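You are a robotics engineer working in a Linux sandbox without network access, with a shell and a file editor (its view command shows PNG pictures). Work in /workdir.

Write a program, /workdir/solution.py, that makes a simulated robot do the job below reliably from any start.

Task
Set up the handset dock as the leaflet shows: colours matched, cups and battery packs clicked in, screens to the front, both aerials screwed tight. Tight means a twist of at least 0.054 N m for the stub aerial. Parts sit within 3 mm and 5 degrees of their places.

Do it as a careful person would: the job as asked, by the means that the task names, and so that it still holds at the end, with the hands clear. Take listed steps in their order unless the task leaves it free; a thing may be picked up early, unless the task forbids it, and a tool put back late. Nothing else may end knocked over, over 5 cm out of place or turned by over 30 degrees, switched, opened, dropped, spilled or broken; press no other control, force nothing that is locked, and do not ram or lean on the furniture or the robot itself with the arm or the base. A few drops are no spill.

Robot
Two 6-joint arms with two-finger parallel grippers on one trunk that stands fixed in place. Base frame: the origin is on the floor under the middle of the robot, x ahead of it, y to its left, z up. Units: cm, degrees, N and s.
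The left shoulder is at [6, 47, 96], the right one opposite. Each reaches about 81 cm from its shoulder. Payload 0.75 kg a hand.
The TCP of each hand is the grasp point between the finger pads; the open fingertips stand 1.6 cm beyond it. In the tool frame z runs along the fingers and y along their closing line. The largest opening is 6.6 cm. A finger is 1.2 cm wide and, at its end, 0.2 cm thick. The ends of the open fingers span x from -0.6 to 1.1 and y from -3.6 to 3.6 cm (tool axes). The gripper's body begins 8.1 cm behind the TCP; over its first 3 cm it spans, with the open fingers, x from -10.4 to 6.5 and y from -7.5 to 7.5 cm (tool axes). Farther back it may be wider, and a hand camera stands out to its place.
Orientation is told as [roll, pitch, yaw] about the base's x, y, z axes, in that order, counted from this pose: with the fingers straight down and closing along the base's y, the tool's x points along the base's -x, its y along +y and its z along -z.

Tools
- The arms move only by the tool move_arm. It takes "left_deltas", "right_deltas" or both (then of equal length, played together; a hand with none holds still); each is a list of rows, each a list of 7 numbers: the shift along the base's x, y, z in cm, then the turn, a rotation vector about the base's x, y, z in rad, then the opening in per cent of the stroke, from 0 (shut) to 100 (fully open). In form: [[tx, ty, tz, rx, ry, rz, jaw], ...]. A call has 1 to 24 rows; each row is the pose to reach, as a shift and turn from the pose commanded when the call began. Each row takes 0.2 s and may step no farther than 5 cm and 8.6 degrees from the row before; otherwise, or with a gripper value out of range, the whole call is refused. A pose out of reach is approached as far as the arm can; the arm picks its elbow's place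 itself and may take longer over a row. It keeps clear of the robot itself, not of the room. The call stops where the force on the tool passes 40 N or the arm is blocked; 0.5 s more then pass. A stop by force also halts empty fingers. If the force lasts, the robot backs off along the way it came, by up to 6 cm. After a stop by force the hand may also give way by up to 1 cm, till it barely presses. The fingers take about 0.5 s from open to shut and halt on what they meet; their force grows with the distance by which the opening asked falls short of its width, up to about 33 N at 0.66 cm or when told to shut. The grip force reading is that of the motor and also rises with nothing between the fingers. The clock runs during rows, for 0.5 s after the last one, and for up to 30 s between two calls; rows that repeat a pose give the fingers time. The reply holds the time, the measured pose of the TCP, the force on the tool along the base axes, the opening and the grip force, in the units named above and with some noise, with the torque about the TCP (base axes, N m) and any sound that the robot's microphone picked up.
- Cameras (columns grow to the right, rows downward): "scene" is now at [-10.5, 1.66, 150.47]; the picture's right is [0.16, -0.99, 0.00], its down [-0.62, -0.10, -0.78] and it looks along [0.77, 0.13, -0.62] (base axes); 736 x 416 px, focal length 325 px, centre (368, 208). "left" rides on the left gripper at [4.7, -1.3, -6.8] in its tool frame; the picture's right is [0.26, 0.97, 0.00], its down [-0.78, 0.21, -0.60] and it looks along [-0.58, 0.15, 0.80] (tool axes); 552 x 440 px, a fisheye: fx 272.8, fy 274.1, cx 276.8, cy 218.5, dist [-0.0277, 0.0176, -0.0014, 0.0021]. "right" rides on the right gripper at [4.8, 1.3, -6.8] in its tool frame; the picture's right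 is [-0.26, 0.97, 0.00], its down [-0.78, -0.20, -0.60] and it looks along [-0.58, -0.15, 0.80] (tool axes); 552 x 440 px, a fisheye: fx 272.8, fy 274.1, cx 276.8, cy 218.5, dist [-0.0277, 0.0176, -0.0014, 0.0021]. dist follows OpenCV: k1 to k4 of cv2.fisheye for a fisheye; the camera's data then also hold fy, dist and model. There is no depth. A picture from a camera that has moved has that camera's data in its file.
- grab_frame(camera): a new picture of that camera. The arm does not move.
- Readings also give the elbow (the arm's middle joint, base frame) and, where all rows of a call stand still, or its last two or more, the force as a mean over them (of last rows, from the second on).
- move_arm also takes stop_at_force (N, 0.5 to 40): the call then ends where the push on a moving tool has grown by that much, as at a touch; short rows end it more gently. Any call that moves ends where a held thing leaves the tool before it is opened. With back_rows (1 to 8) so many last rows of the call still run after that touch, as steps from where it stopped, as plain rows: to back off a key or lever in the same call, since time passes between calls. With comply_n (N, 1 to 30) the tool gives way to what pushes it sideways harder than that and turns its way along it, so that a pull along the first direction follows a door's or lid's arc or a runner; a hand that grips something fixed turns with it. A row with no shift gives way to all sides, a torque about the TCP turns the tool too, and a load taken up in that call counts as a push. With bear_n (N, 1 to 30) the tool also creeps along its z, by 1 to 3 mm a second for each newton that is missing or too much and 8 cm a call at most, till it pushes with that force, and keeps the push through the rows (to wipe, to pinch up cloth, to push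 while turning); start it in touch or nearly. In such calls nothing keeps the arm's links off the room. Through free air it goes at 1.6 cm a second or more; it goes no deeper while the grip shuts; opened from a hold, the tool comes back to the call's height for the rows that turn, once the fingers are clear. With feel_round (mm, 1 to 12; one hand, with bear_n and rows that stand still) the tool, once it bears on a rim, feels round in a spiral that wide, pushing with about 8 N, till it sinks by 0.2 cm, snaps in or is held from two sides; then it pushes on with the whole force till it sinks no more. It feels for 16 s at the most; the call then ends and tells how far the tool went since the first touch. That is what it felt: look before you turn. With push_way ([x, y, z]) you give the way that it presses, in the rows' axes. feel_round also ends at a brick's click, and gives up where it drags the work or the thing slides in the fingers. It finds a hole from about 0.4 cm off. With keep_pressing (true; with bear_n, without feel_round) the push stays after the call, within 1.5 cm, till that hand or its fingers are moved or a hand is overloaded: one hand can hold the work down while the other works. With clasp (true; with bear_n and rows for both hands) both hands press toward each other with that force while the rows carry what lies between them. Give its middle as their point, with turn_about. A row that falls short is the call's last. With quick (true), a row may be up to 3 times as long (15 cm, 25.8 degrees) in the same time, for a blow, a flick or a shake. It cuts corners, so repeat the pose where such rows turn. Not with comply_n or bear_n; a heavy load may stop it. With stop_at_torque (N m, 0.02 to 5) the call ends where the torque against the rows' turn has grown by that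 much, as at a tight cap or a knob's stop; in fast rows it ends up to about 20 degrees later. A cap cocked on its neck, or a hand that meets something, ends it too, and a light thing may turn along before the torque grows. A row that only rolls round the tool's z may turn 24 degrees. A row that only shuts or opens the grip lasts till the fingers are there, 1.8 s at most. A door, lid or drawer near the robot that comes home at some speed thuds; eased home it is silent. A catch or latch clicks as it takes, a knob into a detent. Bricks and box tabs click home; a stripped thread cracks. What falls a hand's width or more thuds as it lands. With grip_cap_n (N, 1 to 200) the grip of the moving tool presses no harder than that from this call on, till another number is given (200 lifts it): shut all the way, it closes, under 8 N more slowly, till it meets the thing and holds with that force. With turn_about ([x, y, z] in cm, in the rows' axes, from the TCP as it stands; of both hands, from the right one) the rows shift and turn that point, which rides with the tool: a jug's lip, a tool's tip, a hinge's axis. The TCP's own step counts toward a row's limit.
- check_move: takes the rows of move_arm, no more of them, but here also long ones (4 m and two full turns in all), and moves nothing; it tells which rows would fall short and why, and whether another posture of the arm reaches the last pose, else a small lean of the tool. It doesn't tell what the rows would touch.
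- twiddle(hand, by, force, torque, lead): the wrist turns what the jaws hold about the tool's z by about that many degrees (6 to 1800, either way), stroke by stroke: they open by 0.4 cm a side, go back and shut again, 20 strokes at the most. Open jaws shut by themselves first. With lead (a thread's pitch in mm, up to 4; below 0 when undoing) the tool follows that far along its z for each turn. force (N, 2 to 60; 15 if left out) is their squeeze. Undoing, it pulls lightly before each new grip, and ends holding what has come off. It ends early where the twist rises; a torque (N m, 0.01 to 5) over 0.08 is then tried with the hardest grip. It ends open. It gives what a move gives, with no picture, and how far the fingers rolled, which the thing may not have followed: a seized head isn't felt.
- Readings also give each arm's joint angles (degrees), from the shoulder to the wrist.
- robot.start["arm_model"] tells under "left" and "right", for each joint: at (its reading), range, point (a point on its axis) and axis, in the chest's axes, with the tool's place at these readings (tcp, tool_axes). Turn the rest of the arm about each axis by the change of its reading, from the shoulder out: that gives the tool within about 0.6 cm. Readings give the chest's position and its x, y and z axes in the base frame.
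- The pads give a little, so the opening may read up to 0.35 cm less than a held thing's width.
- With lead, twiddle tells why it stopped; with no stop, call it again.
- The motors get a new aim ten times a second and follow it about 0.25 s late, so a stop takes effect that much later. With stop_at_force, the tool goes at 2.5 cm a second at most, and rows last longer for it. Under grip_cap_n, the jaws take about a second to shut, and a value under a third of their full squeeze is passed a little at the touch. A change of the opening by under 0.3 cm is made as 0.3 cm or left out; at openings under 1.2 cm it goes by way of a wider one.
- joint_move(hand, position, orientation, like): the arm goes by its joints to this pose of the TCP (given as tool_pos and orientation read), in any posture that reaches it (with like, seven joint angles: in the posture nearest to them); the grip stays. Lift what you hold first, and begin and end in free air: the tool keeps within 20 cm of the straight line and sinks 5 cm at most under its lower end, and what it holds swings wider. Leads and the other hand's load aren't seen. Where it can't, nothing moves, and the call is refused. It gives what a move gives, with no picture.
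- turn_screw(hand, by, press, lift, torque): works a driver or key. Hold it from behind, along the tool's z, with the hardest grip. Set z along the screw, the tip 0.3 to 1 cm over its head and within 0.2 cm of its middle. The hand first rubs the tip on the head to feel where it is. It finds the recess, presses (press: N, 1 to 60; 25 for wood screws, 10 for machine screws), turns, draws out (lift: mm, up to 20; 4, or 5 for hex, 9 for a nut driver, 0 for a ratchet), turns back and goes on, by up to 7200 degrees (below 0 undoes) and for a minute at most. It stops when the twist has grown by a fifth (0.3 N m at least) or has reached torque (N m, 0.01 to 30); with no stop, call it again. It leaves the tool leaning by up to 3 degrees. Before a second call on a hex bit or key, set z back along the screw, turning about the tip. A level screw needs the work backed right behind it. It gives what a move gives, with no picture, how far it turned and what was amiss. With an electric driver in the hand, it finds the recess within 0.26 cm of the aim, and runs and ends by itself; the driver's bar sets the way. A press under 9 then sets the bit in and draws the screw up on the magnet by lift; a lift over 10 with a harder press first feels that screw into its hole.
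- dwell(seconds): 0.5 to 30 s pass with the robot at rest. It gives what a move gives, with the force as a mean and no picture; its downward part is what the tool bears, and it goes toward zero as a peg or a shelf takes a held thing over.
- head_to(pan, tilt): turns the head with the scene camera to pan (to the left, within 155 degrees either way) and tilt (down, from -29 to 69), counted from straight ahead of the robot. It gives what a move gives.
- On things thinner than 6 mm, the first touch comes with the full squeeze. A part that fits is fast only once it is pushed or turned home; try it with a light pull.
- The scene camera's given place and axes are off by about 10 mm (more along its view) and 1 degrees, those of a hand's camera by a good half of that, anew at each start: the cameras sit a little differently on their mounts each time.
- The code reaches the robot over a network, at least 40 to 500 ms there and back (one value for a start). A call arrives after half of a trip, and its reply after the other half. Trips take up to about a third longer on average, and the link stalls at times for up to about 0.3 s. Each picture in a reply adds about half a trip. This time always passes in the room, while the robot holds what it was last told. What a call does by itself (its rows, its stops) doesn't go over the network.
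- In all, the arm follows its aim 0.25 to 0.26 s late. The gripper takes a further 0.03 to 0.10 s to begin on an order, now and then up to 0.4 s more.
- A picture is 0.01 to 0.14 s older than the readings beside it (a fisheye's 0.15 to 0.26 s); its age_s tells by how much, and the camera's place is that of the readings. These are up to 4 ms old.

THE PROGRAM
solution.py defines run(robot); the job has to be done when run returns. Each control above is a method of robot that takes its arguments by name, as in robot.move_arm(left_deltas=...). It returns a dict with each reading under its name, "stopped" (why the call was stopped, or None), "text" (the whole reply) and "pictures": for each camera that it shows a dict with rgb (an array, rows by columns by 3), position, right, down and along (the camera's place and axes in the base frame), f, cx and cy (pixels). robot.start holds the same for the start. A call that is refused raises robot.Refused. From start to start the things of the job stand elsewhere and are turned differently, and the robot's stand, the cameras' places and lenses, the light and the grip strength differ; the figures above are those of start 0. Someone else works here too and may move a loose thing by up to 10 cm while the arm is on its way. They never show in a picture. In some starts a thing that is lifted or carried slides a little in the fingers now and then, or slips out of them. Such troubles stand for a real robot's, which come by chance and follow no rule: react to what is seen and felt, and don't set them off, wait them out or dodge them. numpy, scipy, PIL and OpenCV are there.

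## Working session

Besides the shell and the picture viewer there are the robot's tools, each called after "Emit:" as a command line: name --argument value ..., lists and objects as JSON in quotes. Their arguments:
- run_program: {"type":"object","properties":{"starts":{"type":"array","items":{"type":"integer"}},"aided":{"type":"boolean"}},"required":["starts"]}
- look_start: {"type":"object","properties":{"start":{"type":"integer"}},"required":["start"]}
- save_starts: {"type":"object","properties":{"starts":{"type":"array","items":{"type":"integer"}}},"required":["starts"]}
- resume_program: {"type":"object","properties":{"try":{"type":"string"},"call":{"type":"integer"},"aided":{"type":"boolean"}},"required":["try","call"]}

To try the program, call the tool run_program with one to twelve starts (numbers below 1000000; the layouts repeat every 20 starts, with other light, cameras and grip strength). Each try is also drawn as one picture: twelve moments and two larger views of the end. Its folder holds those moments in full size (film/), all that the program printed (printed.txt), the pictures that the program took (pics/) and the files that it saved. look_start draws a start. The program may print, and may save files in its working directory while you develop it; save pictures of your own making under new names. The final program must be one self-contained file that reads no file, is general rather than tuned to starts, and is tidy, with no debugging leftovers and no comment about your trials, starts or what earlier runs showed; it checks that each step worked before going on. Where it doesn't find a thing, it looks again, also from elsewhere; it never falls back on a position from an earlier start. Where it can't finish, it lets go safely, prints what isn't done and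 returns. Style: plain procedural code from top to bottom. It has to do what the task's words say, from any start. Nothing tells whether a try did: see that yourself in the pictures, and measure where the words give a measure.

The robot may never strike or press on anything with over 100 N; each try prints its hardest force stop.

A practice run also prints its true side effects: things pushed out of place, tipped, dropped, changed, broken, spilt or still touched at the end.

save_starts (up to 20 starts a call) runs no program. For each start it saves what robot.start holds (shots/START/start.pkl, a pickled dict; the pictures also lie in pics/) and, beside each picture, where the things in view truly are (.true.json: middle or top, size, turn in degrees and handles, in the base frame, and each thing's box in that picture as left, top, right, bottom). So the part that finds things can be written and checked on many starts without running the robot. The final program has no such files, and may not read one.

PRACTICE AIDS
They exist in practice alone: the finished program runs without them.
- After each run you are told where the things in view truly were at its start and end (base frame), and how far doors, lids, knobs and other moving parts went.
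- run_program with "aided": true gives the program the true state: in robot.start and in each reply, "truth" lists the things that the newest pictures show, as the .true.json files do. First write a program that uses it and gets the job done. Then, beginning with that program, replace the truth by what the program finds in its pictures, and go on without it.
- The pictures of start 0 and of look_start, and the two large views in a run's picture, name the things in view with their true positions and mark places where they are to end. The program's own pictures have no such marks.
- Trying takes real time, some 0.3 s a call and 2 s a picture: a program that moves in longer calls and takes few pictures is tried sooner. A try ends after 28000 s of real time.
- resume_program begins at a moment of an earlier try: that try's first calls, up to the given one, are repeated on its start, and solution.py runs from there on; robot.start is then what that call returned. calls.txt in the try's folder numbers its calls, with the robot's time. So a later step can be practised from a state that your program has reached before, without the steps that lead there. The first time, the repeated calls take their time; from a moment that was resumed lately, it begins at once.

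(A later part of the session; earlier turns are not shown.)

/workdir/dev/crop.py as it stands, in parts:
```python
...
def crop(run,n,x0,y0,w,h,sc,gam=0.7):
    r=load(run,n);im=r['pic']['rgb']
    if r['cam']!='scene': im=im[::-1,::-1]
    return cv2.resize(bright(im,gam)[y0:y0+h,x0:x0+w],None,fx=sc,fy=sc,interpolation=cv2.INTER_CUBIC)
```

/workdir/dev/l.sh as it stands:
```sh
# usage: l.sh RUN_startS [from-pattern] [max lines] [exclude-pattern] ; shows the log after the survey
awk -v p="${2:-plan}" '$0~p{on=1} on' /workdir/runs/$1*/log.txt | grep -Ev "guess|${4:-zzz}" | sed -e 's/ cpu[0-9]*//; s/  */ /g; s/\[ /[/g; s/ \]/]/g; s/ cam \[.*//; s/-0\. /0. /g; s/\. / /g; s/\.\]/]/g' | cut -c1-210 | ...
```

```bash
cd /workdir; cat src/e_b_handle.py
```

```text
# ---------------------------------------------------------------- handling parts

SEARCH_LOW, SEARCH_HIGH = np.array([-22, -50]), np.array([25, 55])     # where on the table lost things are sought


def forget(thing):
    if is_placed(thing):
        thing["last_seen"] = where(thing)
    thing.update(on=None, at=None)
    dev_note("FORGET", thing["name"])  # DEV


def look_for(thing, near):
    """Looks about a place from side after side till it is clear how the thing lies. If found, returns the pictures."""
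    pictures, margin = [], 0
    for _ in range(4):
        if margin < 0.25:
            pictures += look_at(np.r_[near, 2], HANDS, (22, 32), pictures)
            low, high = np.clip([near - 14, near + 14], SEARCH_LOW, SEARCH_HIGH) + [[0], [1]]
            margin = search(thing, pictures, low, high, len(pictures) > 2) if len(pictures) > 1 else 0
            near = centre(thing)[:2] if margin else near
    dev_note("FOUND", thing["name"], near, margin, margin and centre(thing), margin and where(thing)[2, :3])  # DEV
    thing["is_doubtful"] = margin < 0.25
    return pictures if margin else []


def sightings(thing):
    """Looks over the whole table. Returns the places at which the thing's colour shows, those on the board first."""
    pictures, places = [], []
    for x, y in grid([-12, 8], [-36, -18, 0, 18, 36]):
        pictures += look_at(np.array([x, y, 2.0]), HANDS, (26, 36), pictures[-1:])
    images = [evidence(picture, thing) for picture in pictures]
    for low, high in ((BOARD_LOW, BOARD_HIGH), (SEARCH_LOW, SEARCH_HIGH)):
        for pose, merit in rough_guesses(thing, pictures, images, low, high)[:3]:
            place = apply(pose, thing["middle"])[:2]
            if merit > 0.03 and all(norm(place - other) > 8 for other in places):
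                places.append(place)
    return places


def find(thing):
    """Looks for a thing where it was last, then all over the table, and sees whether a loose pack is still in it."""
    forget(thing)
    last_places = [] if thing["last_seen"] is None else [apply(thing["last_seen"], thing["middle"])[:2]]
    for attempt in range(3):
        for place in sightings(thing) if attempt else last_places:
            pictures = look_for(thing, place)
            for pack in [pack for pack in riders(thing) if pictures and not is_clicked(pack)]:
                before = pack["at"]
                fit(pictures, pack, leeway(0.2, 2), 4)
                pack["at"] = before
                if centre(pack)[2] < ground_height(centre(pack)) or (pack["shown"] > 40 and not is_confirmed(pack)):
                    forget(pack)
            if pictures:
                return True
    return False


def holds(hand, thing):
    return thing["on"] == hand and opening(hand) > min(0.8 * thing["half"].min(), 0.3)


def is_in_place(picture, host):
    """Sees where the dock or a handset on the board lies now. Tells whether it seems to be about where it was."""
    if host is THINGS["dock"]:
        return track(picture, host, DOCK_LEEWAY) or not is_refuted(host)
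    if track(picture, host, SLIDING) is False:
        forget(host)
    return is_placed(host)


def inspect(hand, thing, host=None):
    """Sees how the thing lies in the fingers, and where its host lies. Tells whether both are about as expected."""
    if not holds(hand, thing):
        return False
    picture = look(hand)
    if track(picture, thing, leeway([0.25, 0.08, 0.25], [1.5, 4, 1.5], tool(hand)[:3, :3]), 3.5) is False:
        return False
    return host is None or is_in_place(picture, host)


def take(hand, thing, grasp):
    """Grips the thing with this grasp. Tells whether the hand then holds it."""
    planned = where(thing) @ grasp["pose"]
    height = hover_height(thing, where(thing), planned)
    park(other_hand(hand))
    if not travel(hand, joints_for(hand, lifted(planned, height)), grasp["jaw"]):
        return False
    for is_down in (False, True):
        if track(look(hand), thing, rest_leeway(thing, where(thing)), 1 if is_down else 3) is False:
            thing["failed"].append(grasp["pose"])
            forget(thing)
            break
        target = min(where(thing) @ spins_of(thing) @ grasp["pose"], key=lambda pose: norm(between(planned, pose)[3:]))
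        error = between(planned, target, PAD)
        if norm(error[:3]) > (0.6 if is_down else 1.0) or norm(error[3:]) > 0.2:
            break
        planned = target
        if not is_down and not descend(hand, lifted(target, 0.1), 0.2):
            thing["failed"].append(grasp["pose"])
            break
        if is_down:
            settle(hand, target, 0.13, 5, upright=0.7)
            grip(hand, 0, grip_cap_n=200)
            if abs(opening(hand) + 0.1 - grasp["width"]) > 0.35:
                thing["failed"].append(grasp["pose"])
                grip(hand, grasp["jaw"])
                break
            error, across = between(target, tool(hand), PAD), tool(hand)[:3, 1]
            error = np.r_[across * (error[:3] @ across), error[3:] - across * (error[3:] @ across)]
            attach(thing, hand, moved(target @ inv(grasp["pose"]), error, apply(target, PAD)))
            ARM[hand]["down"] = -tool(hand)[2, :3] * [1, 0, 1]
            return True
    dev_note("NOPICK", thing["name"], opening(hand))  # DEV
    rise(hand, planned[2, 3] + height - tool(hand)[2, 3])
    return False


def take_in_place(thing):
    """Grips a thing high up as it stands on the dock. Returns the hand that holds it and the grasp; or None."""
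    grasps = grasps_of(thing)
    costs, spun = (np.concatenate(column)
                   for column in zip(*[rate_grasps(hand, thing, where(thing)[None], grasps) for hand in HANDS]))
    costs += grasps["cost"] - 0.1 * apply(grasps["pose"], PAD)[:, 2]
    if not np.isfinite(costs).any():
        return None
    side, k = np.unravel_index(costs.argmin(), costs.shape)
    hand, grasp = HANDS[side], {key: value[k] for key, value in grasps.items()}
    set_pose(thing, spun[side, k])
    dev_note("INPLACE", thing["name"], hand, costs.min(), apply(grasp["pose"], PAD), (where(thing) @ grasp["pose"])[:3, :3].T.ravel())  # DEV
    return (hand, grasp) if take(hand, thing, grasp) else None


def shove(thing, tools, costs, step, press=0):
    """Moves the thing by the step with shut fingertips that press down so hard (N). Tells whether a hand could try.

    They start in one of these tool poses, which come at these costs.
    """
    shut = np.zeros(len(tools))
    heights = np.max([hover_height(other, where(other), tools) for other in [thing] + riders(thing)], 0)
    costs = np.array([costs + sum(rate(hand, thing, some, shut, heights) for some in (tools, shift(*step) @ tools))
                      for hand in HANDS])
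    if not np.isfinite(costs).any():
        return False
    side, k = np.unravel_index(costs.argmin(), costs.shape)
    hand, target, push = HANDS[side], tools[k], -press * Z
    dev_note("SHOVE", thing["name"], hand, apply(target, FINGERTIP), step, costs.min(), "z", target[:3, 2], "x", target[:3, 0])  # DEV
    park(other_hand(hand))
    if travel(hand, joints_for(hand, lifted(target, heights[k])), 0) and descend(hand, target, 0.2):
        for way in [*np.linspace(0, step, 2 + int(norm(step))), step]:
            if not nudge(hand, shift(*way) @ target, push, step=0.3):
                break
            push = np.clip(push + between(tool(hand), shift(*way) @ target)[:3] * [2, 2, 0], -15, 15)
            dev_note("     shoved", way, between(shift(*way) @ target, tool(hand)), push, LINK["reading"][hand + "_contact_force"])  # DEV
        nudge(hand, shift(*-0.5 * unit(step)) @ tool(hand), push=np.zeros(3))
    rise(hand, target[2, 3] + heights[k] - tool(hand)[2, 3])
    return True


def drag_clear(thing):
    """Draws a thing that lies too close to others for a grasp a little into the open. Tells whether it was tried."""
    pose, above = where(thing), centre(thing) + 20 * Z
    surface = above[2] - cast(present_scene(), above, -Z[None])["depth"][0]
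    top = np.r_[above[:2], max(surface, apply(pose, corners(thing))[:, 2].max() - 1)]
    if top[2] > ground_height(top) + 5 or thing_room(thing, pose[None], 5)[0] >= 1:
        return False
    steps = apply(turn(Z, np.arange(0, 360, 30)), 4 * X)
    space = sum(thing_room(thing, frame(place=share * steps) @ pose, 5) for share in (0.3, 1))
    space += ground_height(top + 1.6 * steps) >= 0
    if not shove(thing, shift(*top) @ fingertip_poses([0, 20]), 0, steps[space.argmax()], 4):
        return False
    forget(thing)
    return True


def slide_dock(goal):
    """Pushes the dock along its length, by one end, to about this pose. Tells whether it got there."""
    dock = THINGS["dock"]
    for _ in range(6):
        way = between(np.eye(4), inv(where(dock)) @ goal)
        if abs(way[1]) < 1:
            return True
        length = way[1] / np.ceil(abs(way[1]) / 7)
        ahead = np.sign(length) * where(dock)[:3, 1]
        spots = grid(np.arange(-4, 5), [-np.sign(length) * (dock["half"][1] + 1.2)], [1.3])
        poses = (frame(place=spots)[:, None] @ fingertip_poses([15, 25, 35, 45])).reshape(-1, 4, 4)
        tools, shut = where(dock) @ poses, np.zeros(len(poses))
        own = np.minimum(hand_room(tools, shut, [dock]), hand_room(shift(*1.5 * ahead) @ tools, shut, riders(dock)))
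        veer = np.degrees(apply(poses, FINGERTIP)[:, 0] * length / DOCK_STEERING - way[5])
        costs = np.where(own > 0.5, 2 * (1 - own) ** 2 + 0.1 * np.abs(veer), np.inf)
        if not shove(dock, tools, costs, (abs(length) + 1.2) * ahead):
            break
        set_pose(dock, shift(*abs(length) * ahead) @ where(dock))
        if not relocate_dock():
            break
    return False


def come_down(hand, host, target, height, jaw):
    """Brings the open hand from so far above down to target(), which goes with the host. Tells whether it did."""
    park(other_hand(hand))
    if not travel(hand, joints_for(hand, lifted(target(), height)), jaw):
        return False
    if not is_in_place(look(hand), host) or not descend(hand, target(), 0.25):
        return False
    settle(hand, target(), 0.2, 4)
    return True


def carry(hand, thing, pose):
    """Brings the held thing over this pose. Tells whether it got there with it."""
    target = pose @ inv(thing["at"])
    height = hover_height(thing, pose, target)
    for share in (1, 1, 0.85, 0.7):
        joints = joints_for(hand, lifted(target, share * height))
        if holds(hand, thing) and np.isfinite(strain(joints, 20)) and travel(hand, joints):
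            return holds(hand, thing)
    return False


def let_go(hand, thing, jaw, onto=None):
    """Eases the hand, opens it and draws it up."""
    nudge(hand, tool(hand), push=np.zeros(3))
    height = hover_height(thing, where(thing), tool(hand))
    attach(thing, onto)
    grip(hand, jaw)
    rise(hand, height)


def put_down(hand, thing, pose, jaw):
    """Sets the held thing, which hangs over this pose, down in it."""
    target = pose @ inv(thing["at"])
    descend(hand, lifted(target, 0.3), 0.25)
    settle(hand, lifted(target, 0.4), 0.2, 3, apply(inv(target), apply(pose, thing["middle"]) * [1, 1, 0]))
    for depth in (0, 0.15, 0.4, 0.7):
        before = tool(hand)[2, 3] - target[2, 3]
        nudge(hand, lifted(target, -depth), push=np.zeros(3))
        dev_part("down", hand, thing, pose)  # DEV
        after = tool(hand)[2, 3] - target[2, 3]
        if after < -0.1 or (depth > 0 and before - 0.03 < after < 0.3):
            break
    was_held = holds(hand, thing)
    let_go(hand, thing, jaw)
    set_pose(thing, shift(*(centre(thing) - apply(pose, thing["middle"])) * [1, 1, 0]) @ pose)
    if not was_held or thing["is_doubtful"]:
        forget(thing)


def set_aside(hand, thing, jaw):
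    """Frees the hand: sets the thing down on the board if it is still held, and else notes that it is lost."""
    dev_note("ASIDE", thing["name"], opening(hand))  # DEV
    poses, costs = free_stations(thing)
    for fall in (0, 0.5, 1, 1.5):
        if holds(hand, thing) and len(poses):
            rated, spun = rate_grasps(hand, thing, lifted(poses, fall),
                                      dict(pose=inv(thing["at"])[None], jaw=np.array([jaw])))
            total = costs + rated[:, 0] + 0.2 * norm((spun[:, 0] - where(thing))[:, :3, :3].reshape(-1, 9))
            if np.isfinite(total).any() and carry(hand, thing, spun[total.argmin(), 0]):
                inspect(hand, thing)
                put_down(hand, thing, spun[total.argmin(), 0], jaw)
                if fall:
                    forget(thing)
                return
    forget(thing)
    grip(hand, WIDEST)


def give_up(hand, thing, grasp):
    """Sets the thing aside, so that it can be taken in another way, and makes sure of the dock's place."""
    thing["failed"].append(grasp["pose"])
    set_aside(hand, thing, grasp["jaw"])
    relocate_dock()


def has_stayed(hand, thing, seat, weights, within):
    """Looks, from elsewhere too if need be, whether the thing that was let go is within so many cm of its seat."""
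    host, pictures, seen = THINGS[thing["on"]], [look(hand)], None
    for attempt in range(3):
        if attempt:
            pictures += look_at(centre(thing), [hand], (15, 24), pictures)
        set_pose(thing, seat())
        track(pictures[-1], host, DOCK_LEEWAY if host["name"] == "dock" else SLIDING)
        if track(pictures[-1], thing, weights):
            seen = where(thing)
            dev_part("LEFT", hand, thing, seat())  # DEV
            if (np.abs(apply(inv(seat()) @ seen, corners(thing)) - corners(thing)) < within).all():
                set_pose(thing, seat())
                return True
    if seen is None:
        forget(thing)
    else:
        attach(thing, None, seen)
    return False


def fetch(thing, goal_of, host=None):
    """Brings a loose thing over its goal in the host. Returns the hand that holds it, grasp and goal; or None."""
    for _ in range(12):
        if not all(other is None or is_placed(other) or find(other) for other in (thing, host)) or goal_of() is None:
            return None
        move = plan(thing, goal_of())
        if move is None:
            if drag_clear(thing):
                continue
            return None
        hand, grasp, start, stop, is_goal = move
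        set_pose(thing, start)
        if not take(hand, thing, grasp):
            continue
        rise(hand, hover_height(thing, where(thing), tool(hand)))
        if not carry(hand, thing, stop) or not inspect(hand, thing, host if is_goal else None):
            give_up(hand, thing, grasp)
        elif is_goal:
            return hand, grasp, stop
        else:
            put_down(hand, thing, stop, grasp["jaw"])
    return None
```

```bash
cd /workdir; for s in 120 131 134 149; do echo == $s; grep -E "SHOVE|shoved|DOCK|FORGET" runs/034_start$s/log.txt | sed -e 's/ cpu[0-9]*//; s/  */ /g' | cut -c1-220 | head -30; done; ls runs/034_start131 runs/034_start131/film
```

```text
== 120
[66 129s] FORGET green cup
[580 890s] SHOVE dock right [ -4.03 -17.72 1.32] [ 0. 7.2 -0.01] 0.79 z [ 0.22 0.13 -0.97] x [-0.27 0.96 0.07]
[591 914s] shoved [0. 0. 0.] [ 0.06 -0.05 0.03 -0. -0. -0. ] [-0.12 0.11 0. ] [-5.6, -3.8, 2.1]
[592 916s] shoved [ 0. 0.9 -0. ] [-0.06 -0.42 -0.07 -0.01 0. -0. ] [-0.01 0.94 0. ] [-12.0, -9.6, 5.6]
[593 917s] shoved [ 0. 1.8 -0. ] [ 0.03 -1.31 -0.1 -0.02 0.02 -0.02] [-0.06 3.56 0. ] [-17.8, -17.4, 9.2]
[594 920s] shoved [ 0. 2.7 -0. ] [ 0.43 -1.84 -0.11 -0.02 0.02 -0.03] [-0.91 7.24 0. ] [-12.0, -18.0, 10.4]
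[595 922s] shoved [ 0. 3.6 -0. ] [ 0.03 -0.49 -0.11 -0.01 0.01 -0.01] [-0.98 8.22 0. ] [-2.9, -14.5, 5.3]
[596 924s] shoved [ 0. 4.5 -0. ] [-0.82 0.92 -0.12 0. 0. 0.01] [0.65 6.38 0. ] [-8.8, -16.5, 1.7]
[597 926s] shoved [ 0. 5.4 -0.01] [-0.73 0.07 -0.11 -0.01 0.01 0.01] [2.12 6.23 0. ] [-17.7, -22.0, 7.6]
[598 927s] shoved [ 0. 6.3 -0.01] [-0.24 -0.35 -0.12 -0.01 0.01 0. ] [2.61 6.94 0. ] [-17.6, -21.6, 6.1]
[599 929s] shoved [ 0. 7.2 -0.01] [ 0.26 -0.54 -0.11 -0. 0. -0.01] [2.09 8.02 0. ] [-14.9, -21.4, 5.2]
[600 930s] shoved [ 0. 7.2 -0.01] [ 0.27 -0.49 -0.1 -0. 0. -0.01] [1.55 8.99 0. ] [-3.3, -14.0, -2.2]
[605 941s] DOCK [ 0.91 6.16 -0.01 -0. 0. -0.03]
[605 941s] SHOVE dock right [ -2.7 -11.42 1.32] [ 0.24 6.97 -0.01] 0.48 z [ 0.22 0.36 -0.91] x [ 0.85 -0.53 0. ]
[616 960s] shoved [0. 0. 0.] [-0.06 0.01 -0.12 -0. 0. 0. ] [ 0.11 -0.01 0. ] [-1.4, 0.5, 1.8]
[617 962s] shoved [ 0.03 1. -0. ] [-0.02 -0.21 -0.1 -0. 0. -0. ] [0.16 0.41 0. ] [-9.4, -6.8, 3.3]
[618 964s] shoved [ 0.07 1.99 -0. ] [-0.02 -1.18 -0.12 -0.02 0.02 -0.01] [0.21 2.77 0. ] [-21.0, -18.7, 12.0]
[619 966s] shoved [ 0.1 2.99 -0. ] [ 0.73 -1.52 -0.12 -0.01 0.01 -0.02] [-1.26 5.8 0. ] [-11.6, -16.5, 6.5]
[620 968s] shoved [ 0.14 3.98 -0. ] [-0.57 0.24 -0.14 -0. 0.01 0. ] [-0.12 5.31 0. ] [-7.0, -13.1, 4.4]
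[621 970s] shoved [ 0.17 4.98 -0.01] [-0.31 -0.4 -0.14 -0.01 0.01 0. ] [0.5 6.1 0. ] [-16.4, -22.6, 7.3]
[622 972s] shoved [ 0.21 5.98 -0.01] [ 0.01 -0.72 -0.15 -0.01 0.01 -0. ] [0.48 7.54 0. ] [-17.7, -24.2, 8.9]
[623 974s] shoved [ 0.24 6.97 -0.01] [-0.45 0.25 -0.12 -0. 0. 0. ] [1.37 7.05 0. ] [-9.3, -17.4, 2.5]
[624 975s] shoved [ 0.24 6.97 -0.01] [-0.43 0.26 -0.12 -0. -0. 0.01] [2.22 6.53 0. ] [1.1, -8.3, -3.0]
[630 990s] DOCK [ 1.6 12.24 -0.01 -0. 0. -0.1 ]
[647 1022s] SHOVE dock left [-0.59 30.25 1.27] [-0.76 -7.34 0.01] 0.28 z [ 0.11 -0.24 -0.97] x [ 0.11 0.97 -0.23]
[658 1043s] shoved [0. 0. 0.] [-0.03 0. 0.04 0. 0. 0. ] [ 0.06 -0.01 0. ] [-7.2, 0.8, 3.1]
[659 1045s] shoved [-0.09 -0.92 0. ] [ 0.06 0.35 -0.04 0. 0. 0.01] [-0.05 -0.71 0. ] [-9.6, 4.6, 1.8]
[660 1046s] shoved [-0.19 -1.84 0. ] [ 0.15 1.24 -0.04 0.01 0.01 0.01] [-0.35 -3.18 0. ] [-11.5, 7.0, 5.5]
[661 1049s] shoved [-0.28 -2.75 0. ] [ 0.25 2.09 -0.04 0.01 0.02 0.03] [-0.85 -7.36 0. ] [-8.7, 13.1, 8.0]
[662 1052s] shoved [-0.38 -3.67 0. ] [-0.02 0.32 -0.01 0.01 0.01 -0. ] [-0.8 -7.99 0. ] [-7.6, 13.0, 3.8]
== 131
[69 157s] FORGET green cup
[209 405s] FORGET yellow cup
[214 415s] DOCK [-0.01 -0.01 0. -0. 0. 0. ]
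[214 415s] FORGET yellow cup
[618 1095s] SHOVE dock right [ 2.95 -17.69 1.31] [ 0.01 7.87 -0. ] 0.57 z [ 0. 0.71 -0.71] x [-0.87 -0.35 -0.35]
[628 1119s] shoved [0. 0. 0.] [-0. 0.03 0.19 0. 0. 0. ] [ 0. -0.06 0. ] [3.6, 1.4, 0.1]
[629 1121s] shoved [ 0. 0.98 -0. ] [-0.1 -0.16 -0.15 -0. 0. 0.01] [0.21 0.26 0. ] [-11.2, -3.3, 2.7]
[630 1123s] shoved [ 0. 1.97 -0. ] [ 0.31 -0.96 -0.13 -0. -0. -0.01] [-0.41 2.18 0. ] [-11.8, -5.9, 2.8]
[631 1125s] shoved [ 0. 2.95 -0. ] [ 0.66 -1.89 -0.32 -0.01 0. -0.03] [-1.73 5.96 0. ] [-12.7, -12.6, 3.4]
[632 1128s] shoved [ 0. 3.93 -0. ] [-0.19 -0.47 -0.34 -0.01 0. 0. ] [-1.35 6.91 0. ] [-9.1, -13.8, 3.5]
[633 1130s] shoved [ 0.01 4.92 -0. ] [ 0.16 -1.38 -0.4 -0.01 0.01 -0.01] [-1.67 9.67 0. ] [-13.7, -18.3, 2.9]
[634 1133s] shoved [ 0.01 5.9 -0. ] [-0.68 0.37 -0.3 -0.01 0.01 0.01] [-0.31 8.94 0. ] [-7.6, -16.5, 2.7]
[635 1135s] shoved [ 0.01 6.88 -0. ] [-0.1 -0.53 -0.21 -0. 0. 0. ] [-0.12 10. 0. ] [-13.5, -18.9, 3.6]
[636 1137s] shoved [ 0.01 7.87 -0. ] [-0.46 0.66 0.08 0. 0. 0.01] [0.79 8.68 0. ] [-14.1, -18.5, 4.3]
[637 1139s] shoved [ 0.01 7.87 -0. ] [ 0.05 0.71 0.48 0. -0.02 0.01] [0.69 7.27 0. ] [10.0, -6.1, -3.6]
[642 1147s] DOCK [-0.42 7.34 -0. -0. 0. 0.09]
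[642 1147s] SHOVE dock right [ -2.85 -10.64 1.31] [-0.66 7.46 -0. ] 0.22 z [ 0.18 0.38 -0.91] x [ 0.78 -0.62 -0.11]
[652 1166s] shoved [0. 0. 0.] [ 0.02 0.03 0.06 0. -0. -0. ] [-0.03 -0.06 0. ] [-1.7, -0.9, 2.4]
[653 1168s] shoved [-0.08 0.93 -0. ] [-0.1 -0.32 -0.16 0. 0. 0. ] [0.16 0.57 0. ] [-10.0, -8.1, 2.9]
[654 1170s] shoved [-0.16 1.87 -0. ] [ 0.08 -1.21 -0.18 -0.01 0.01 -0.01] [-0. 2.99 0. ] [-15.9, -14.3, 6.7]
[655 1173s] shoved [-0.25 2.8 -0. ] [ 0.6 -1.76 -0.21 -0.02 0.01 -0.02] [-1.21 6.52 0. ] [-15.6, -20.3, 7.7]
[656 1176s] shoved [-0.33 3.73 -0. ] [ 0.02 -0.75 -0.21 -0.01 0.01 -0.01] [-1.25 8.03 0. ] [-9.8, -18.9, 5.3]
[657 1178s] shoved [-0.41 4.66 -0. ] [-0.84 0.65 -0.2 -0. 0.01 0.02] [0.42 6.73 0. ] [-7.6, -15.6, 3.3]
[658 1179s] shoved [-0.49 5.6 -0. ] [-0.46 0.02 -0.21 -0.01 0.01 0.01] [1.34 6.7 0. ] [-15.7, -20.4, 4.5]
[659 1181s] shoved [-0.57 6.53 -0. ] [-0.13 -0.54 -0.2 -0.01 0.01 0. ] [1.61 7.77 0. ] [-16.9, -23.1, 5.8]
[660 1183s] shoved [-0.66 7.46 -0. ] [ 0.18 -0.44 -0.2 -0. 0. -0.01] [1.25 8.66 0. ] [-9.4, -16.7, 4.7]
[661 1184s] shoved [-0.66 7.46 -0. ] [ 0.18 -0.43 -0.2 -0. 0. -0.01] [0.89 9.53 0. ] [0.0, -12.6, -3.0]
[667 1200s] DOCK [ 0.11 13.42 -0.01 -0. 0. 0.03]
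[667 1200s] SHOVE dock right [-1.35 -4.33 1.31] [-0.24 7.79 -0.01] 0.34 z [ 0.27 0.5 -0.82] x [-0.9 -0.18 -0.41]
[678 1224s] shoved [0. 0. 0.] [ 0.06 -0.08 -0.05 -0. -0. -0. ] [-0.12 0.17 0. ] [-1.0, -0.7, 3.2]
== 134
[70 147s] FORGET green cup
[547 916s] SHOVE dock right [ 2.98 -17.73 1.31] [ 0.01 7.2 -0. ] 0.85 z [ 0. 0.57 -0.82] x [-0.71 -0.58 -0.41]
[558 940s] shoved [0. 0. 0.] [-0.15 -0.02 -0.11 -0. 0.01 -0. ] [0.29 0.05 0. ] [-10.8, -2.3, 3.4]
[559 942s] shoved [ 0. 0.9 -0. ] [ 0.01 -0.07 -0.04 0. -0. 0. ] [0.27 0.19 0. ] [-6.9, -2.5, 3.3]
[560 944s] shoved [ 0. 1.8 -0. ] [ 0.29 -0.83 -0.14 -0. -0. -0.01] [-0.31 1.86 0. ] [-12.7, -5.2, 4.0]
[561 946s] shoved [ 0. 2.7 -0. ] [ 0.43 -1.73 -0.23 -0.01 0.01 -0.02] [-1.18 5.33 0. ] [-13.0, -10.3, 3.2]
[562 948s] shoved [ 0.01 3.6 -0. ] [ 0.67 -2.55 -0.42 -0.01 0.01 -0.03] [-2.52 10.43 0. ] [-14.1, -18.3, 4.7]
[563 952s] shoved [ 0.01 4.5 -0. ] [-1.52 1.87 -0.25 -0. 0.02 0.04] [0.52 6.7 0. ] [-12.4, -17.2, 1.7]
[564 954s] shoved [ 0.01 5.4 -0. ] [-0.66 0.99 -0.17 -0. -0. 0.02] [1.84 4.72 0. ] [-4.9, -9.9, 2.7]
[565 956s] shoved [ 0.01 6.3 -0. ] [-0.04 0.11 -0.04 0. -0.01 0. ] [1.93 4.51 0. ] [-8.6, -8.5, 0.7]
[566 957s] shoved [ 0.01 7.2 -0. ] [ 0.4 -0.8 -0.01 -0.01 -0.01 -0. ] [1.13 6.1 0. ] [-15.0, -13.2, 2.8]
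[567 958s] shoved [ 0.01 7.2 -0. ] [ 0.48 -0.78 0. -0.01 -0.01 -0.01] [0.18 7.66 0. ] [-0.4, -9.8, -0.3]
[573 973s] DOCK [-0.87 5.33 -0. -0. -0. 0.01]
[573 973s] SHOVE dock right [ -1.66 -12.38 1.31] [-0.09 7.52 -0.01] 0.08 z [ 0.21 0.37 -0.91] x [-0.73 0.68 0.11]
[584 996s] shoved [0. 0. 0.] [-0.08 0.01 0.03 0. 0. -0. ] [ 0.15 -0.03 0. ] [1.5, 1.1, 3.0]
[585 997s] shoved [-0.01 0.94 -0. ] [-0.01 -0.19 -0.06 -0. -0. -0. ] [0.17 0.36 0. ] [-8.0, -5.4, 2.5]
[586 999s] shoved [-0.02 1.88 -0. ] [ 0.31 -1.14 -0.24 -0.01 0. -0.01] [-0.46 2.63 0. ] [-9.3, -9.4, 3.0]
[587 1001s] shoved [-0.03 2.82 -0. ] [ 0.62 -2.03 -0.47 -0.02 0.01 -0.02] [-1.69 6.69 0. ] [-13.2, -18.6, 5.6]
[588 1004s] shoved [-0.05 3.76 -0. ] [-0.51 -0.04 -0.5 -0.01 0.01 0.01] [-0.68 6.76 0. ] [-7.3, -15.5, 1.7]
[589 1006s] shoved [-0.06 4.7 -0. ] [-0.31 -0.34 -0.56 -0.01 0.01 0.01] [-0.05 7.45 0. ] [-9.0, -16.6, 3.2]
[590 1008s] shoved [-0.07 5.64 -0. ] [-0.32 -0.13 -0.56 -0.01 0.01 0.01] [0.58 7.7 0. ] [-9.3, -16.7, 0.2]
[591 1010s] shoved [-0.08 6.58 -0. ] [-0.29 -0.12 -0.53 -0.01 0.01 0.01] [1.16 7.93 0. ] [-5.8, -15.1, 0.9]
[592 1012s] shoved [-0.09 7.52 -0.01] [-0.32 0.05 -0.36 -0. 0.01 0.02] [1.8 7.83 0. ] [-9.5, -16.9, 0.4]
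[593 1013s] shoved [-0.09 7.52 -0.01] [-0.28 0.07 -0.37 -0. 0. 0.01] [2.37 7.68 0. ] [6.9, -6.2, 0.9]
[599 1027s] DOCK [-1.07 12.1 -0.01 -0. -0. -0.05]
[599 1027s] SHOVE dock right [ 1.1 -5.72 1.31] [ 0.33 7.11 -0. ] 0.33 z [ 0.31 0.48 -0.82] x [-0.51 0.81 0.29]
[610 1050s] shoved [0. 0. 0.] [ 0.05 0.04 0.05 0. -0. -0. ] [-0.1 -0.07 0. ] [-2.3, -1.6, 3.0]
[611 1051s] shoved [ 0.04 0.89 -0. ] [-0.07 -0.18 -0.14 0. 0. 0.01] [0.03 0.29 0. ] [-8.0, -6.2, 2.1]
[612 1052s] shoved [ 0.08 1.78 -0. ] [ 0.31 -1.09 -0.38 -0.01 0. -0.01] [-0.58 2.47 0. ] [-9.9, -9.6, 1.5]
[613 1055s] shoved [ 0.13 2.67 -0. ] [ 0.74 -1.94 -0.74 -0.02 0.01 -0.02] [-2.05 6.36 0. ] [-11.9, -17.3, 3.4]
== 149
[137 266s] FORGET blue cup
[139 268s] FORGET blue cup
[595 921s] DOCK [ 0.01 0.08 0. -0. 0. 0. ]
[658 1033s] SHOVE dock right [ -4.11 -17.66 1.32] [ 0.01 7.2 -0.01] 0.65 z [ 0.22 0.13 -0.97] x [-0.26 0.96 0.07]
[669 1057s] shoved [0. 0. 0.] [-0.18 -0.08 -0.15 -0. 0.01 -0. ] [0.35 0.17 0. ] [-5.6, -4.2, 2.7]
[670 1059s] shoved [ 0. 0.9 -0. ] [ 0.01 -0.5 -0.14 -0.01 0.01 -0.01] [0.32 1.18 0. ] [-10.7, -8.9, 3.4]
[671 1060s] shoved [ 0. 1.8 -0. ] [ 0.09 -1.37 -0.19 -0.02 0.02 -0.02] [0.14 3.91 0. ] [-19.5, -18.4, 10.5]
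[672 1063s] shoved [ 0. 2.7 -0. ] [ 0.43 -1.89 -0.2 -0.03 0.02 -0.03] [-0.72 7.7 0. ] [-18.2, -23.0, 9.7]
[673 1066s] shoved [ 0.01 3.6 -0. ] [-0.05 -0.7 -0.21 -0.01 0.01 -0.01] [-0.61 9.1 0. ] [-12.6, -22.2, 6.8]
[674 1068s] shoved [ 0.01 4.5 -0.01] [-0.76 0.6 -0.22 -0. 0.01 0.01] [0.91 7.91 0. ] [-12.0, -21.4, 4.2]
[675 1069s] shoved [ 0.01 5.4 -0.01] [-0.59 0.14 -0.22 -0. 0.01 0.01] [2.09 7.63 0. ] [-16.1, -21.9, 4.1]
[676 1071s] shoved [ 0.01 6.3 -0.01] [-0.14 -0.04 -0.22 -0. 0. -0. ] [2.36 7.7 0. ] [-14.1, -20.7, 4.0]
[677 1072s] shoved [ 0.01 7.2 -0.01] [ 0.15 -0.41 -0.21 -0.01 0. -0.01] [2.07 8.52 0. ] [-15.0, -22.5, 4.0]
[678 1074s] shoved [ 0.01 7.2 -0.01] [ 0.14 -0.4 -0.21 -0.01 0. -0.01] [1.8 9.32 0. ] [-1.7, -11.2, -2.5]
[683 1083s] DOCK [ 0.83 6.29 -0.01 -0. 0. -0.05]
[683 1083s] SHOVE dock right [ -3.02 -11.24 1.32] [ 0.33 6.88 -0.01] 0.55 z [ 0.23 0.35 -0.91] x [ 0.84 -0.54 0. ]
[694 1104s] shoved [0. 0. 0.] [ 0.07 0.01 0.05 0. -0.01 0. ] [-0.14 -0.02 0. ] [-2.8, -1.7, 2.4]
[695 1106s] shoved [ 0.05 0.98 -0. ] [-0.1 -0.17 -0.12 0. -0. 0. ] [0.06 0.33 0. ] [-8.8, -7.2, 3.1]
[696 1107s] shoved [ 0.09 1.97 -0. ] [-0.09 -1.15 -0.13 -0.02 0.02 -0. ] [0.23 2.62 0. ] [-19.7, -19.8, 10.4]
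[697 1110s] shoved [ 0.14 2.95 -0. ] [ 0.56 -1.57 -0.14 -0.01 0.01 -0.02] [-0.88 5.76 0. ] [-11.7, -17.8, 8.3]
[698 1112s] shoved [ 0.19 3.93 -0.01] [ 0.16 -0.89 -0.15 -0.01 0.01 -0.01] [-1.2 7.55 0. ] [-14.2, -23.5, 7.1]
[699 1114s] shoved [ 0.24 4.92 -0.01] [-0.49 -0.08 -0.14 -0.01 0.01 0.01] [-0.21 7.71 0. ] [-13.9, -24.3, 6.5]
[700 1116s] shoved [ 0.28 5.9 -0.01] [-0.98 0.78 -0.15 -0.01 0.01 0.02] [1.74 6.15 0. ] [-13.6, -21.1, 3.7]
[701 1118s] shoved [ 0.33 6.88 -0.01] [-0.66 0.14 -0.13 -0.01 0.01 0.02] [3.07 5.88 0. ] [-19.8, -24.4, 7.2]
[702 1119s] shoved [ 0.33 6.88 -0.01] [-0.62 0.18 -0.1 -0.01 0.01 0.02] [4.31 5.51 0. ] [-8.1, -11.5, -0.7]
[708 1134s] DOCK [ 1.65 12.13 -0.02 -0. 0. -0.11]
[725 1164s] SHOVE dock left [-0.28 30.24 1.26] [-0.86 -7.29 0.01] 0.36 z [ 0.1 -0.24 -0.97] x [ 0.13 0.97 -0.23]
[736 1185s] shoved [0. 0. 0.] [-0.04 -0. -0.14 0. 0. -0. ] [0.08 0. 0. ] [-6.9, 1.7, 2.2]
[737 1187s] shoved [-0.11 -0.91 0. ] [0.17 0.32 0.13 0. 0. 0.01] [-0.26 -0.63 0. ] [-1.3, 2.0, -3.1]
[738 1189s] shoved [-0.21 -1.82 0. ] [0.36 1.15 0.04 0.01 0. 0.02] [-0.98 -2.93 0. ] [-6.8, 6.6, 3.7]
runs/034_start131:
calls.pkl
calls.txt
film
film.png
fits.pkl
log.txt
pics
printed.txt
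solution.py
states.pkl
steps.pkl

runs/034_start131/film:
00_0s.png
01_48s.png
02_108s.png
03_210s.png
04_326s.png
05_502s.png
06_686s.png
07_892s.png
08_1106s.png
09_1363s.png
10_1676s.png
11_1985s.png
```

View /workdir/runs/034_start131/film.png

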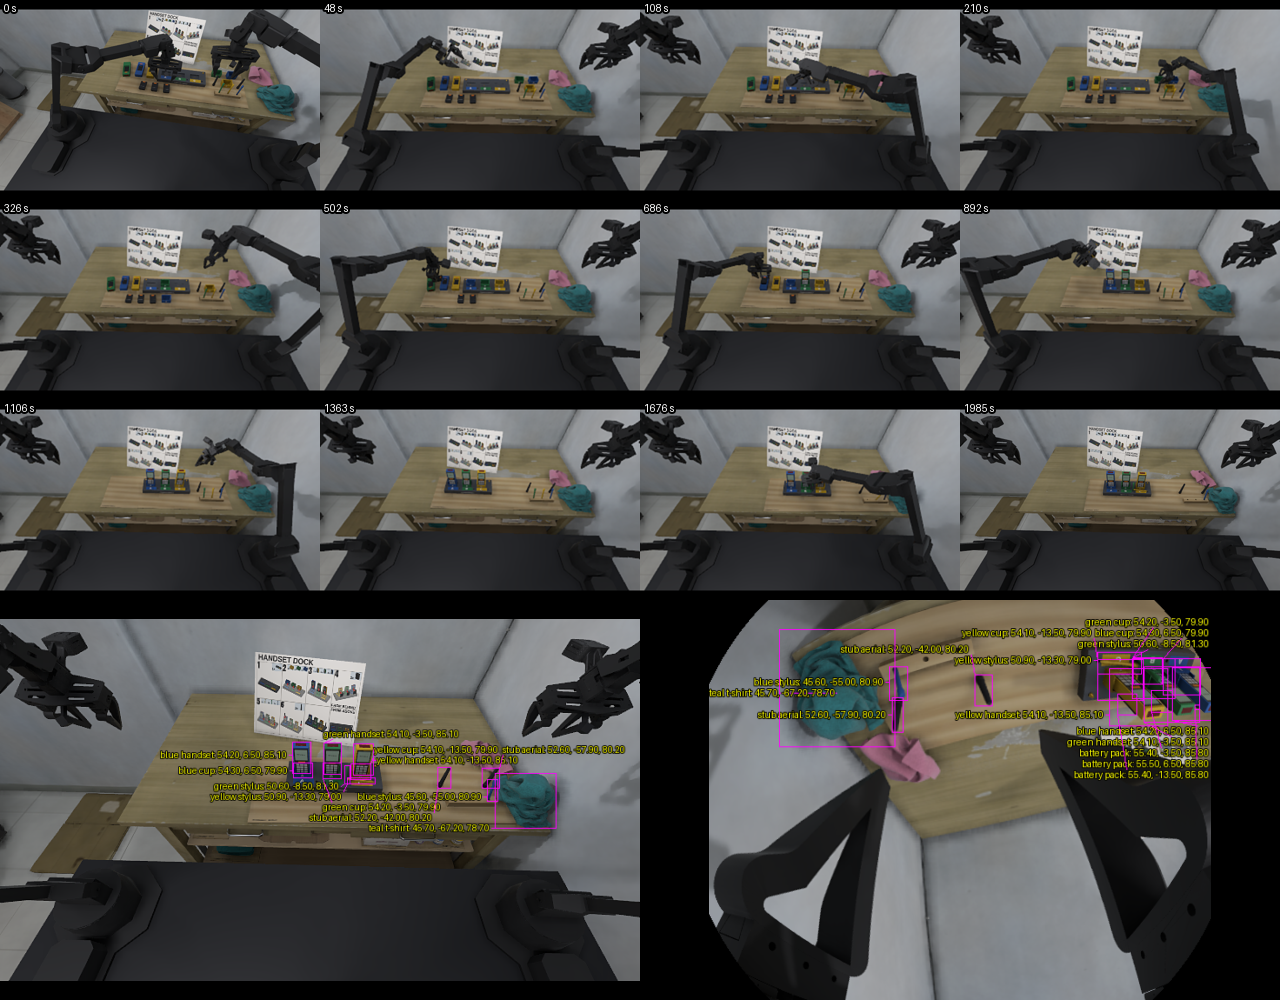

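```bash
cd /workdir; for s in 120 131 134 149; do echo == $s; grep -E "SHOVE|DOCK|FORGET" runs/034_start$s/log.txt | sed -e 's/ cpu[0-9]*//; s/  */ /g' | cut -c1-150 | head -40; done; cat runs/034_start131/printed.txt | tail -20
```

```text
== 120
[66 129s] FORGET green cup
[580 890s] SHOVE dock right [ -4.03 -17.72 1.32] [ 0. 7.2 -0.01] 0.79 z [ 0.22 0.13 -0.97] x [-0.27 0.96 0.07]
[605 941s] DOCK [ 0.91 6.16 -0.01 -0. 0. -0.03]
[605 941s] SHOVE dock right [ -2.7 -11.42 1.32] [ 0.24 6.97 -0.01] 0.48 z [ 0.22 0.36 -0.91] x [ 0.85 -0.53 0. ]
[630 990s] DOCK [ 1.6 12.24 -0.01 -0. 0. -0.1 ]
[647 1022s] SHOVE dock left [-0.59 30.25 1.27] [-0.76 -7.34 0.01] 0.28 z [ 0.11 -0.24 -0.97] x [ 0.11 0.97 -0.23]
[673 1076s] DOCK [ 1.68 4.79 -0.01 -0. 0. 0.01]
[673 1076s] SHOVE dock left [ 2.51 22.5 1.27] [ 0.06 -6. 0.01] 0.04 z [ 0.21 -0.37 -0.91] x [ 0.52 0.83 -0.21]
[698 1127s] DOCK [ 1.3 -0.65 0. -0. 0. -0. ]
[855 1357s] DOCK [ 1.32 -0.71 0. -0. 0. -0. ]
[1121 1828s] DOCK [ 0.9 -0.45 0.03 -0. 0. 0.04]
== 131
[69 157s] FORGET green cup
[209 405s] FORGET yellow cup
[214 415s] DOCK [-0.01 -0.01 0. -0. 0. 0. ]
[214 415s] FORGET yellow cup
[618 1095s] SHOVE dock right [ 2.95 -17.69 1.31] [ 0.01 7.87 -0. ] 0.57 z [ 0. 0.71 -0.71] x [-0.87 -0.35 -0.35]
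[642 1147s] DOCK [-0.42 7.34 -0. -0. 0. 0.09]
[642 1147s] SHOVE dock right [ -2.85 -10.64 1.31] [-0.66 7.46 -0. ] 0.22 z [ 0.18 0.38 -0.91] x [ 0.78 -0.62 -0.11]
[667 1200s] DOCK [ 0.11 13.42 -0.01 -0. 0. 0.03]
[667 1200s] SHOVE dock right [-1.35 -4.33 1.31] [-0.24 7.79 -0.01] 0.34 z [ 0.27 0.5 -0.82] x [-0.9 -0.18 -0.41]
[693 1258s] DOCK [-0.23 20.07 -0.01 -0. 0. -0.02]
[709 1294s] SHOVE dock left [-0.93 37.81 1.28] [-0.13 -7.89 0.01] 0.03 z [ 0.2 -0.37 -0.91] x [ 0.54 0.82 -0.21]
[736 1354s] DOCK [-0.73 12.62 -0.01 -0. 0. -0.01]
[736 1354s] SHOVE dock left [-1.55 30.33 1.28] [-0.08 -7.5 0.01] 0.06 z [ 0.21 -0.37 -0.91] x [-0.53 -0.82 0.21]
[763 1412s] DOCK [-1.55 5.38 -0. -0. 0. 0. ]
[763 1412s] SHOVE dock left [-1.62 23.08 1.28] [ 0.03 -6.58 0. ] 0.06 z [ 0.21 -0.37 -0.91] x [-0.83 0.43 -0.37]
[787 1462s] DOCK [-2.26 -0.42 0. -0. 0. -0.01]
[790 1472s] FORGET green stylus
[792 1475s] FORGET green stylus
[876 1620s] FORGET green stylus
[881 1632s] DOCK [-2.28 -0.42 0. -0. 0. -0.01]
[881 1632s] FORGET green stylus
[934 1733s] FORGET yellow stylus
[936 1736s] FORGET yellow stylus
[1028 1920s] FORGET yellow stylus
[1032 1930s] DOCK [-2.29 -0.45 0. -0. 0. -0.01]
[1032 1930s] FORGET yellow stylus
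== 134
[70 147s] FORGET green cup
[547 916s] SHOVE dock right [ 2.98 -17.73 1.31] [ 0.01 7.2 -0. ] 0.85 z [ 0. 0.57 -0.82] x [-0.71 -0.58 -0.41]
[573 973s] DOCK [-0.87 5.33 -0. -0. -0. 0.01]
[573 973s] SHOVE dock right [ -1.66 -12.38 1.31] [-0.09 7.52 -0.01] 0.08 z [ 0.21 0.37 -0.91] x [-0.73 0.68 0.11]
[599 1027s] DOCK [-1.07 12.1 -0.01 -0. -0. -0.05]
[599 1027s] SHOVE dock right [ 1.1 -5.72 1.31] [ 0.33 7.11 -0. ] 0.33 z [ 0.31 0.48 -0.82] x [-0.51 0.81 0.29]
[625 1082s] DOCK [-1.02 19.61 -0.01 -0. -0. 0.01]
[625 1082s] SHOVE dock left [ 0.85 37.33 1.28] [ 0.02 -2.85 0. ] 0.04 z [ 0. -0.42 -0.91] x [-0.51 0.78 -0.37]
[646 1123s] DOCK [-1.04 19.69 -0.01 -0. -0. 0.01]
[646 1123s] SHOVE dock left [ 1.8 37.42 1.28] [ 0.03 -2.93 0. ] 0.03 z [ 0. -0.42 -0.91] x [-0.51 0.78 -0.37]
[667 1165s] DOCK [-1. 19.59 -0.01 -0. -0. 0.01]
[667 1165s] SHOVE dock left [ 1.86 37.31 1.28] [ 0.02 -2.82 0. ] 0.04 z [ 0. -0.42 -0.91] x [-0.51 0.78 -0.37]
[686 1202s] DOCK [-1.02 19.5 -0.01 -0. -0. 0. ]
[703 1235s] SHOVE dock left [-1.13 37.27 1.28] [ 0.03 -7.73 0.01] 0.06 z [ 0. -0.42 -0.91] x [ 0.71 -0.64 0.3 ]
[728 1283s] DOCK [-1.76 11.96 -0. -0. -0. 0.01]
[728 1283s] SHOVE dock left [-0.88 29.67 1.28] [ 0.05 -7.2 0.01] 0.06 z [ 0. -0.42 -0.91] x [-0.7 -0.65 0.3 ]
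[753 1331s] DOCK [-2.33 4.58 0. -0. 0. 0.02]
[753 1331s] SHOVE dock left [-0.68 22.31 1.29] [ 0.12 -5.85 0. ] 0.05 z [ 0.01 -0.42 -0.91] x [ 0.52 -0.77 0.37]
[777 1381s] DOCK [-2.81 -0.56 0.01 -0. 0. 0.01]
[982 1700s] DOCK [-2.82 -0.64 0.01 -0. -0. 0.01]
[1226 2150s] DOCK [-3.55 -0.33 0.01 -0. -0. 0.07]
== 149
[137 266s] FORGET blue cup
[139 268s] FORGET blue cup
[595 921s] DOCK [ 0.01 0.08 0. -0. 0. 0. ]
[658 1033s] SHOVE dock right [ -4.11 -17.66 1.32] [ 0.01 7.2 -0.01] 0.65 z [ 0.22 0.13 -0.97] x [-0.26 0.96 0.07]
[683 1083s] DOCK [ 0.83 6.29 -0.01 -0. 0. -0.05]
[683 1083s] SHOVE dock right [ -3.02 -11.24 1.32] [ 0.33 6.88 -0.01] 0.55 z [ 0.23 0.35 -0.91] x [ 0.84 -0.54 0. ]
[708 1134s] DOCK [ 1.65 12.13 -0.02 -0. 0. -0.11]
[725 1164s] SHOVE dock left [-0.28 30.24 1.26] [-0.86 -7.29 0.01] 0.36 z [ 0.1 -0.24 -0.97] x [ 0.13 0.97 -0.23]
[751 1218s] DOCK [ 1.49 5.62 -0.01 -0. 0. -0.01]
[751 1218s] SHOVE dock left [ 0.68 23.33 1.27] [-0.07 -6.8 0.01] 0.05 z [ 0.21 -0.37 -0.91] x [-0.53 -0.82 0.21]
[776 1266s] DOCK [ 1.09 -0.33 0. -0. 0. 0.05]
[992 1598s] DOCK [ 1.01 -0.37 0. -0. 0. 0.05]
[1262 2054s] DOCK [ 0.46 -0.08 0.01 -0. 0. 0.1 ]
Not done: the yellow stylus, the blue stylus, the left aerial, the right aerial, checking the yellow stylus, checking the green stylus, checking the blue stylus
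```

```bash
cd /workdir; python3 -c "
from PIL import Image
fs=['07_892s','08_1106s','09_1363s','10_1676s']
ims=[Image.open(f'runs/034_start131/film/{f}.png') for f in fs]
print(ims[0].size)
w,h=ims[0].size
ims=[i.crop((int(w*.2),int(h*.25),int(w*.95),int(h*.65))).resize((1100,330)) for i in ims]
o=Image.new('RGB',(1100,1320))
for k,i in enumerate(ims): o.paste(i,(0,330*k))
o.save('/tmp/v.png')"; sh dev/l.sh 034_start131 "SHOVE dock left" 45 "track|fit|settle|travel" | grep -E "shoved|DOCK|SHOVE"
```

```text
(640, 400)
[709 1294s] SHOVE dock left [-0.93 37.81 1.28] [-0.13 -7.89 0.01] 0.03 z [0.2 -0.37 -0.91] x [0.54 0.82 -0.21]
[720 1318s] shoved [0 0 0] [-0.18 0.01 -0.2 0 0.01 -0] [0.36 -0.01 0] [-5.7, 0.3, 2.2]
[721 1320s] shoved [-0.02 -0.99 0] [0.15 0.25 0.07 0.01 0 -0] [0.05 -0.52 0] [-4.0, 1.8, 0.7]
[722 1322s] shoved [-0.03 -1.97 0] [0.3 1.26 0.03 0 0 0.02] [-0.55 -3.03 0] [-8.3, 7.2, 5.8]
[723 1324s] shoved [-0.05 -2.96 0] [0.33 2.24 0.01 0 0.01 0.03] [-1.21 -7.52 0] [-12.6, 15.2, 9.4]
[724 1328s] shoved [-0.07 -3.95 0] [0.24 0.83 0.05 0 0 0.01] [-1.68 -9.19 0] [-2.5, 14.6, 4.9]
[725 1330s] shoved [-0.08 -4.93 0] [-0.16 -0.48 0.07 0 0 -0.01] [-1.35 -8.22 0] [-4.3, 13.3, 4.4]
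[726 1331s] shoved [-0.1 -5.92 0] [-0.12 0.49 0.04 0 0.01 0] [-1.11 -9.2 0] [-12.2, 18.6, 12.9]
[727 1333s] shoved [-0.12 -6.91 0.01] [-0.09 0.04 0.06 0 0.01 -0] [-0.93 -9.27 0] [-9.0, 15.7, 4.4]
[728 1335s] shoved [-0.13 -7.89 0.01] [-0.07 -0.3 0.06 0 0 -0.01] [-0.8 -8.67 0] [-5.3, 14.3, 4.0]
[729 1336s] shoved [-0.13 -7.89 0.01] [-0.08 -0.31 0.05 0 0 -0.01] [-0.64 -8.05 0] [5.8, 10.4, -2.6]
[736 1354s] DOCK [-0.73 12.62 -0.01 0 0 -0.01]
[736 1354s] SHOVE dock left [-1.55 30.33 1.28] [-0.08 -7.5 0.01] 0.06 z [0.21 -0.37 -0.91] x [-0.53 -0.82 0.21]
[748 1379s] shoved [0 0 0] [-0.01 0.07 0.05 0 0 0] [0.03 -0.13 0] [1.7, -0.2, 2.4]
[749 1380s] shoved [-0.01 -0.94 0] [0.21 0.4 -0.09 0 0 0.01] [-0.39 -0.93 0] [-7.7, 4.6, 1.8]
[750 1382s] shoved [-0.02 -1.88 0] [0.4 1.32 -0.23 0.01 0.01 0.02] [-1.19 -3.57 0] [-8.0, 7.7, 3.2]
[751 1385s] shoved [-0.03 -2.81 0] [0.5 2.26 -0.36 0.01 0.01 0.03] [-2.2 -8.08 0] [-10.3, 17.0, 3.3]
[752 1388s] shoved [-0.04 -3.75 0] [-0.46 0.09 -0.35 0.01 0.01 -0.01] [-1.29 -8.27 0] [-7.7, 16.9, 1.8]
[753 1390s] shoved [-0.05 -4.69 0] [-0.19 0.54 -0.3 0.01 0.01 -0.01] [-0.91 -9.35 0] [-8.5, 16.6, 2.8]
[754 1392s] shoved [-0.06 -5.63 0] [-0.39 -0.33 -0.29 0 0.01 -0.01] [-0.13 -8.69 0] [-4.9, 14.8, 2.3]
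[755 1394s] shoved [-0.07 -6.56 0] [-0.14 0.58 -0.42 0.01 0.01 -0] [0.15 -9.85 0] [-9.8, 18.4, 3.5]
[756 1396s] shoved [-0.08 -7.5 0.01] [0.02 0.21 -0.24 0 0 0] [0.12 -10.28 0] [-7.4, 17.2, 2.6]
[757 1397s] shoved [-0.08 -7.5 0.01] [-0.07 -0.29 -0.05 0.01 0 -0.01] [0.26 -9.69 0] [-0.1, 13.7, -4.2]
[763 1412s] DOCK [-1.55 5.38 0 0 0 0]
[763 1412s] SHOVE dock left [-1.62 23.08 1.28] [0.03 -6.58 0] 0.06 z [0.21 -0.37 -0.91] x [-0.83 0.43 -0.37]
[774 1436s] shoved [0 0 0] [-0.12 0.01 -0.17 0 0.01 -0] [0.25 -0.03 0] [-9.0, 3.0, 2.3]
[775 1438s] shoved [0 -0.94 0] [0.14 0.13 -0.13 0.01 0 -0] [-0.03 -0.28 0] [-9.0, 5.1, 3.6]
[776 1440s] shoved [0.01 -1.88 0] [0.29 1.06 -0.12 0.01 0.01 0.01] [-0.61 -2.41 0] [-13.4, 10.3, 5.7]
[777 1442s] shoved [0.01 -2.82 0] [0.55 1.85 -0.09 0.02 0.01 0.02] [-1.7 -6.12 0] [-16.9, 19.2, 10.6]
[778 1445s] shoved [0.02 -3.76 0] [0.78 1.88 -0.05 0.01 0.01 0.02] [-3.26 -9.88 0] [-12.7, 21.9, 7.8]
[779 1448s] shoved [0.02 -4.7 0] [-0.24 -0.15 0.01 0.01 0.01 -0] [-2.77 -9.59 0] [-6.4, 19.8, 5.8]
[780 1450s] shoved [0.02 -5.64 0] [-0.34 -0.58 0.02 0 0.01 -0.01] [-2.09 -8.43 0] [-5.4, 17.7, 4.2]
[781 1451s] shoved [0.03 -6.58 0] [-0.21 -0.03 0.04 0 0.01 -0.01] [-1.68 -8.37 0] [-9.0, 19.6, 7.6]
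[782 1452s] shoved [0.03 -6.58 0] [-0.22 -0.03 0.04 0.01 0.01 -0] [-1.25 -8.31 0] [-0.5, 14.5, 1.2]
[787 1462s] DOCK [-2.26 -0.42 0 0 0 -0.01]
```

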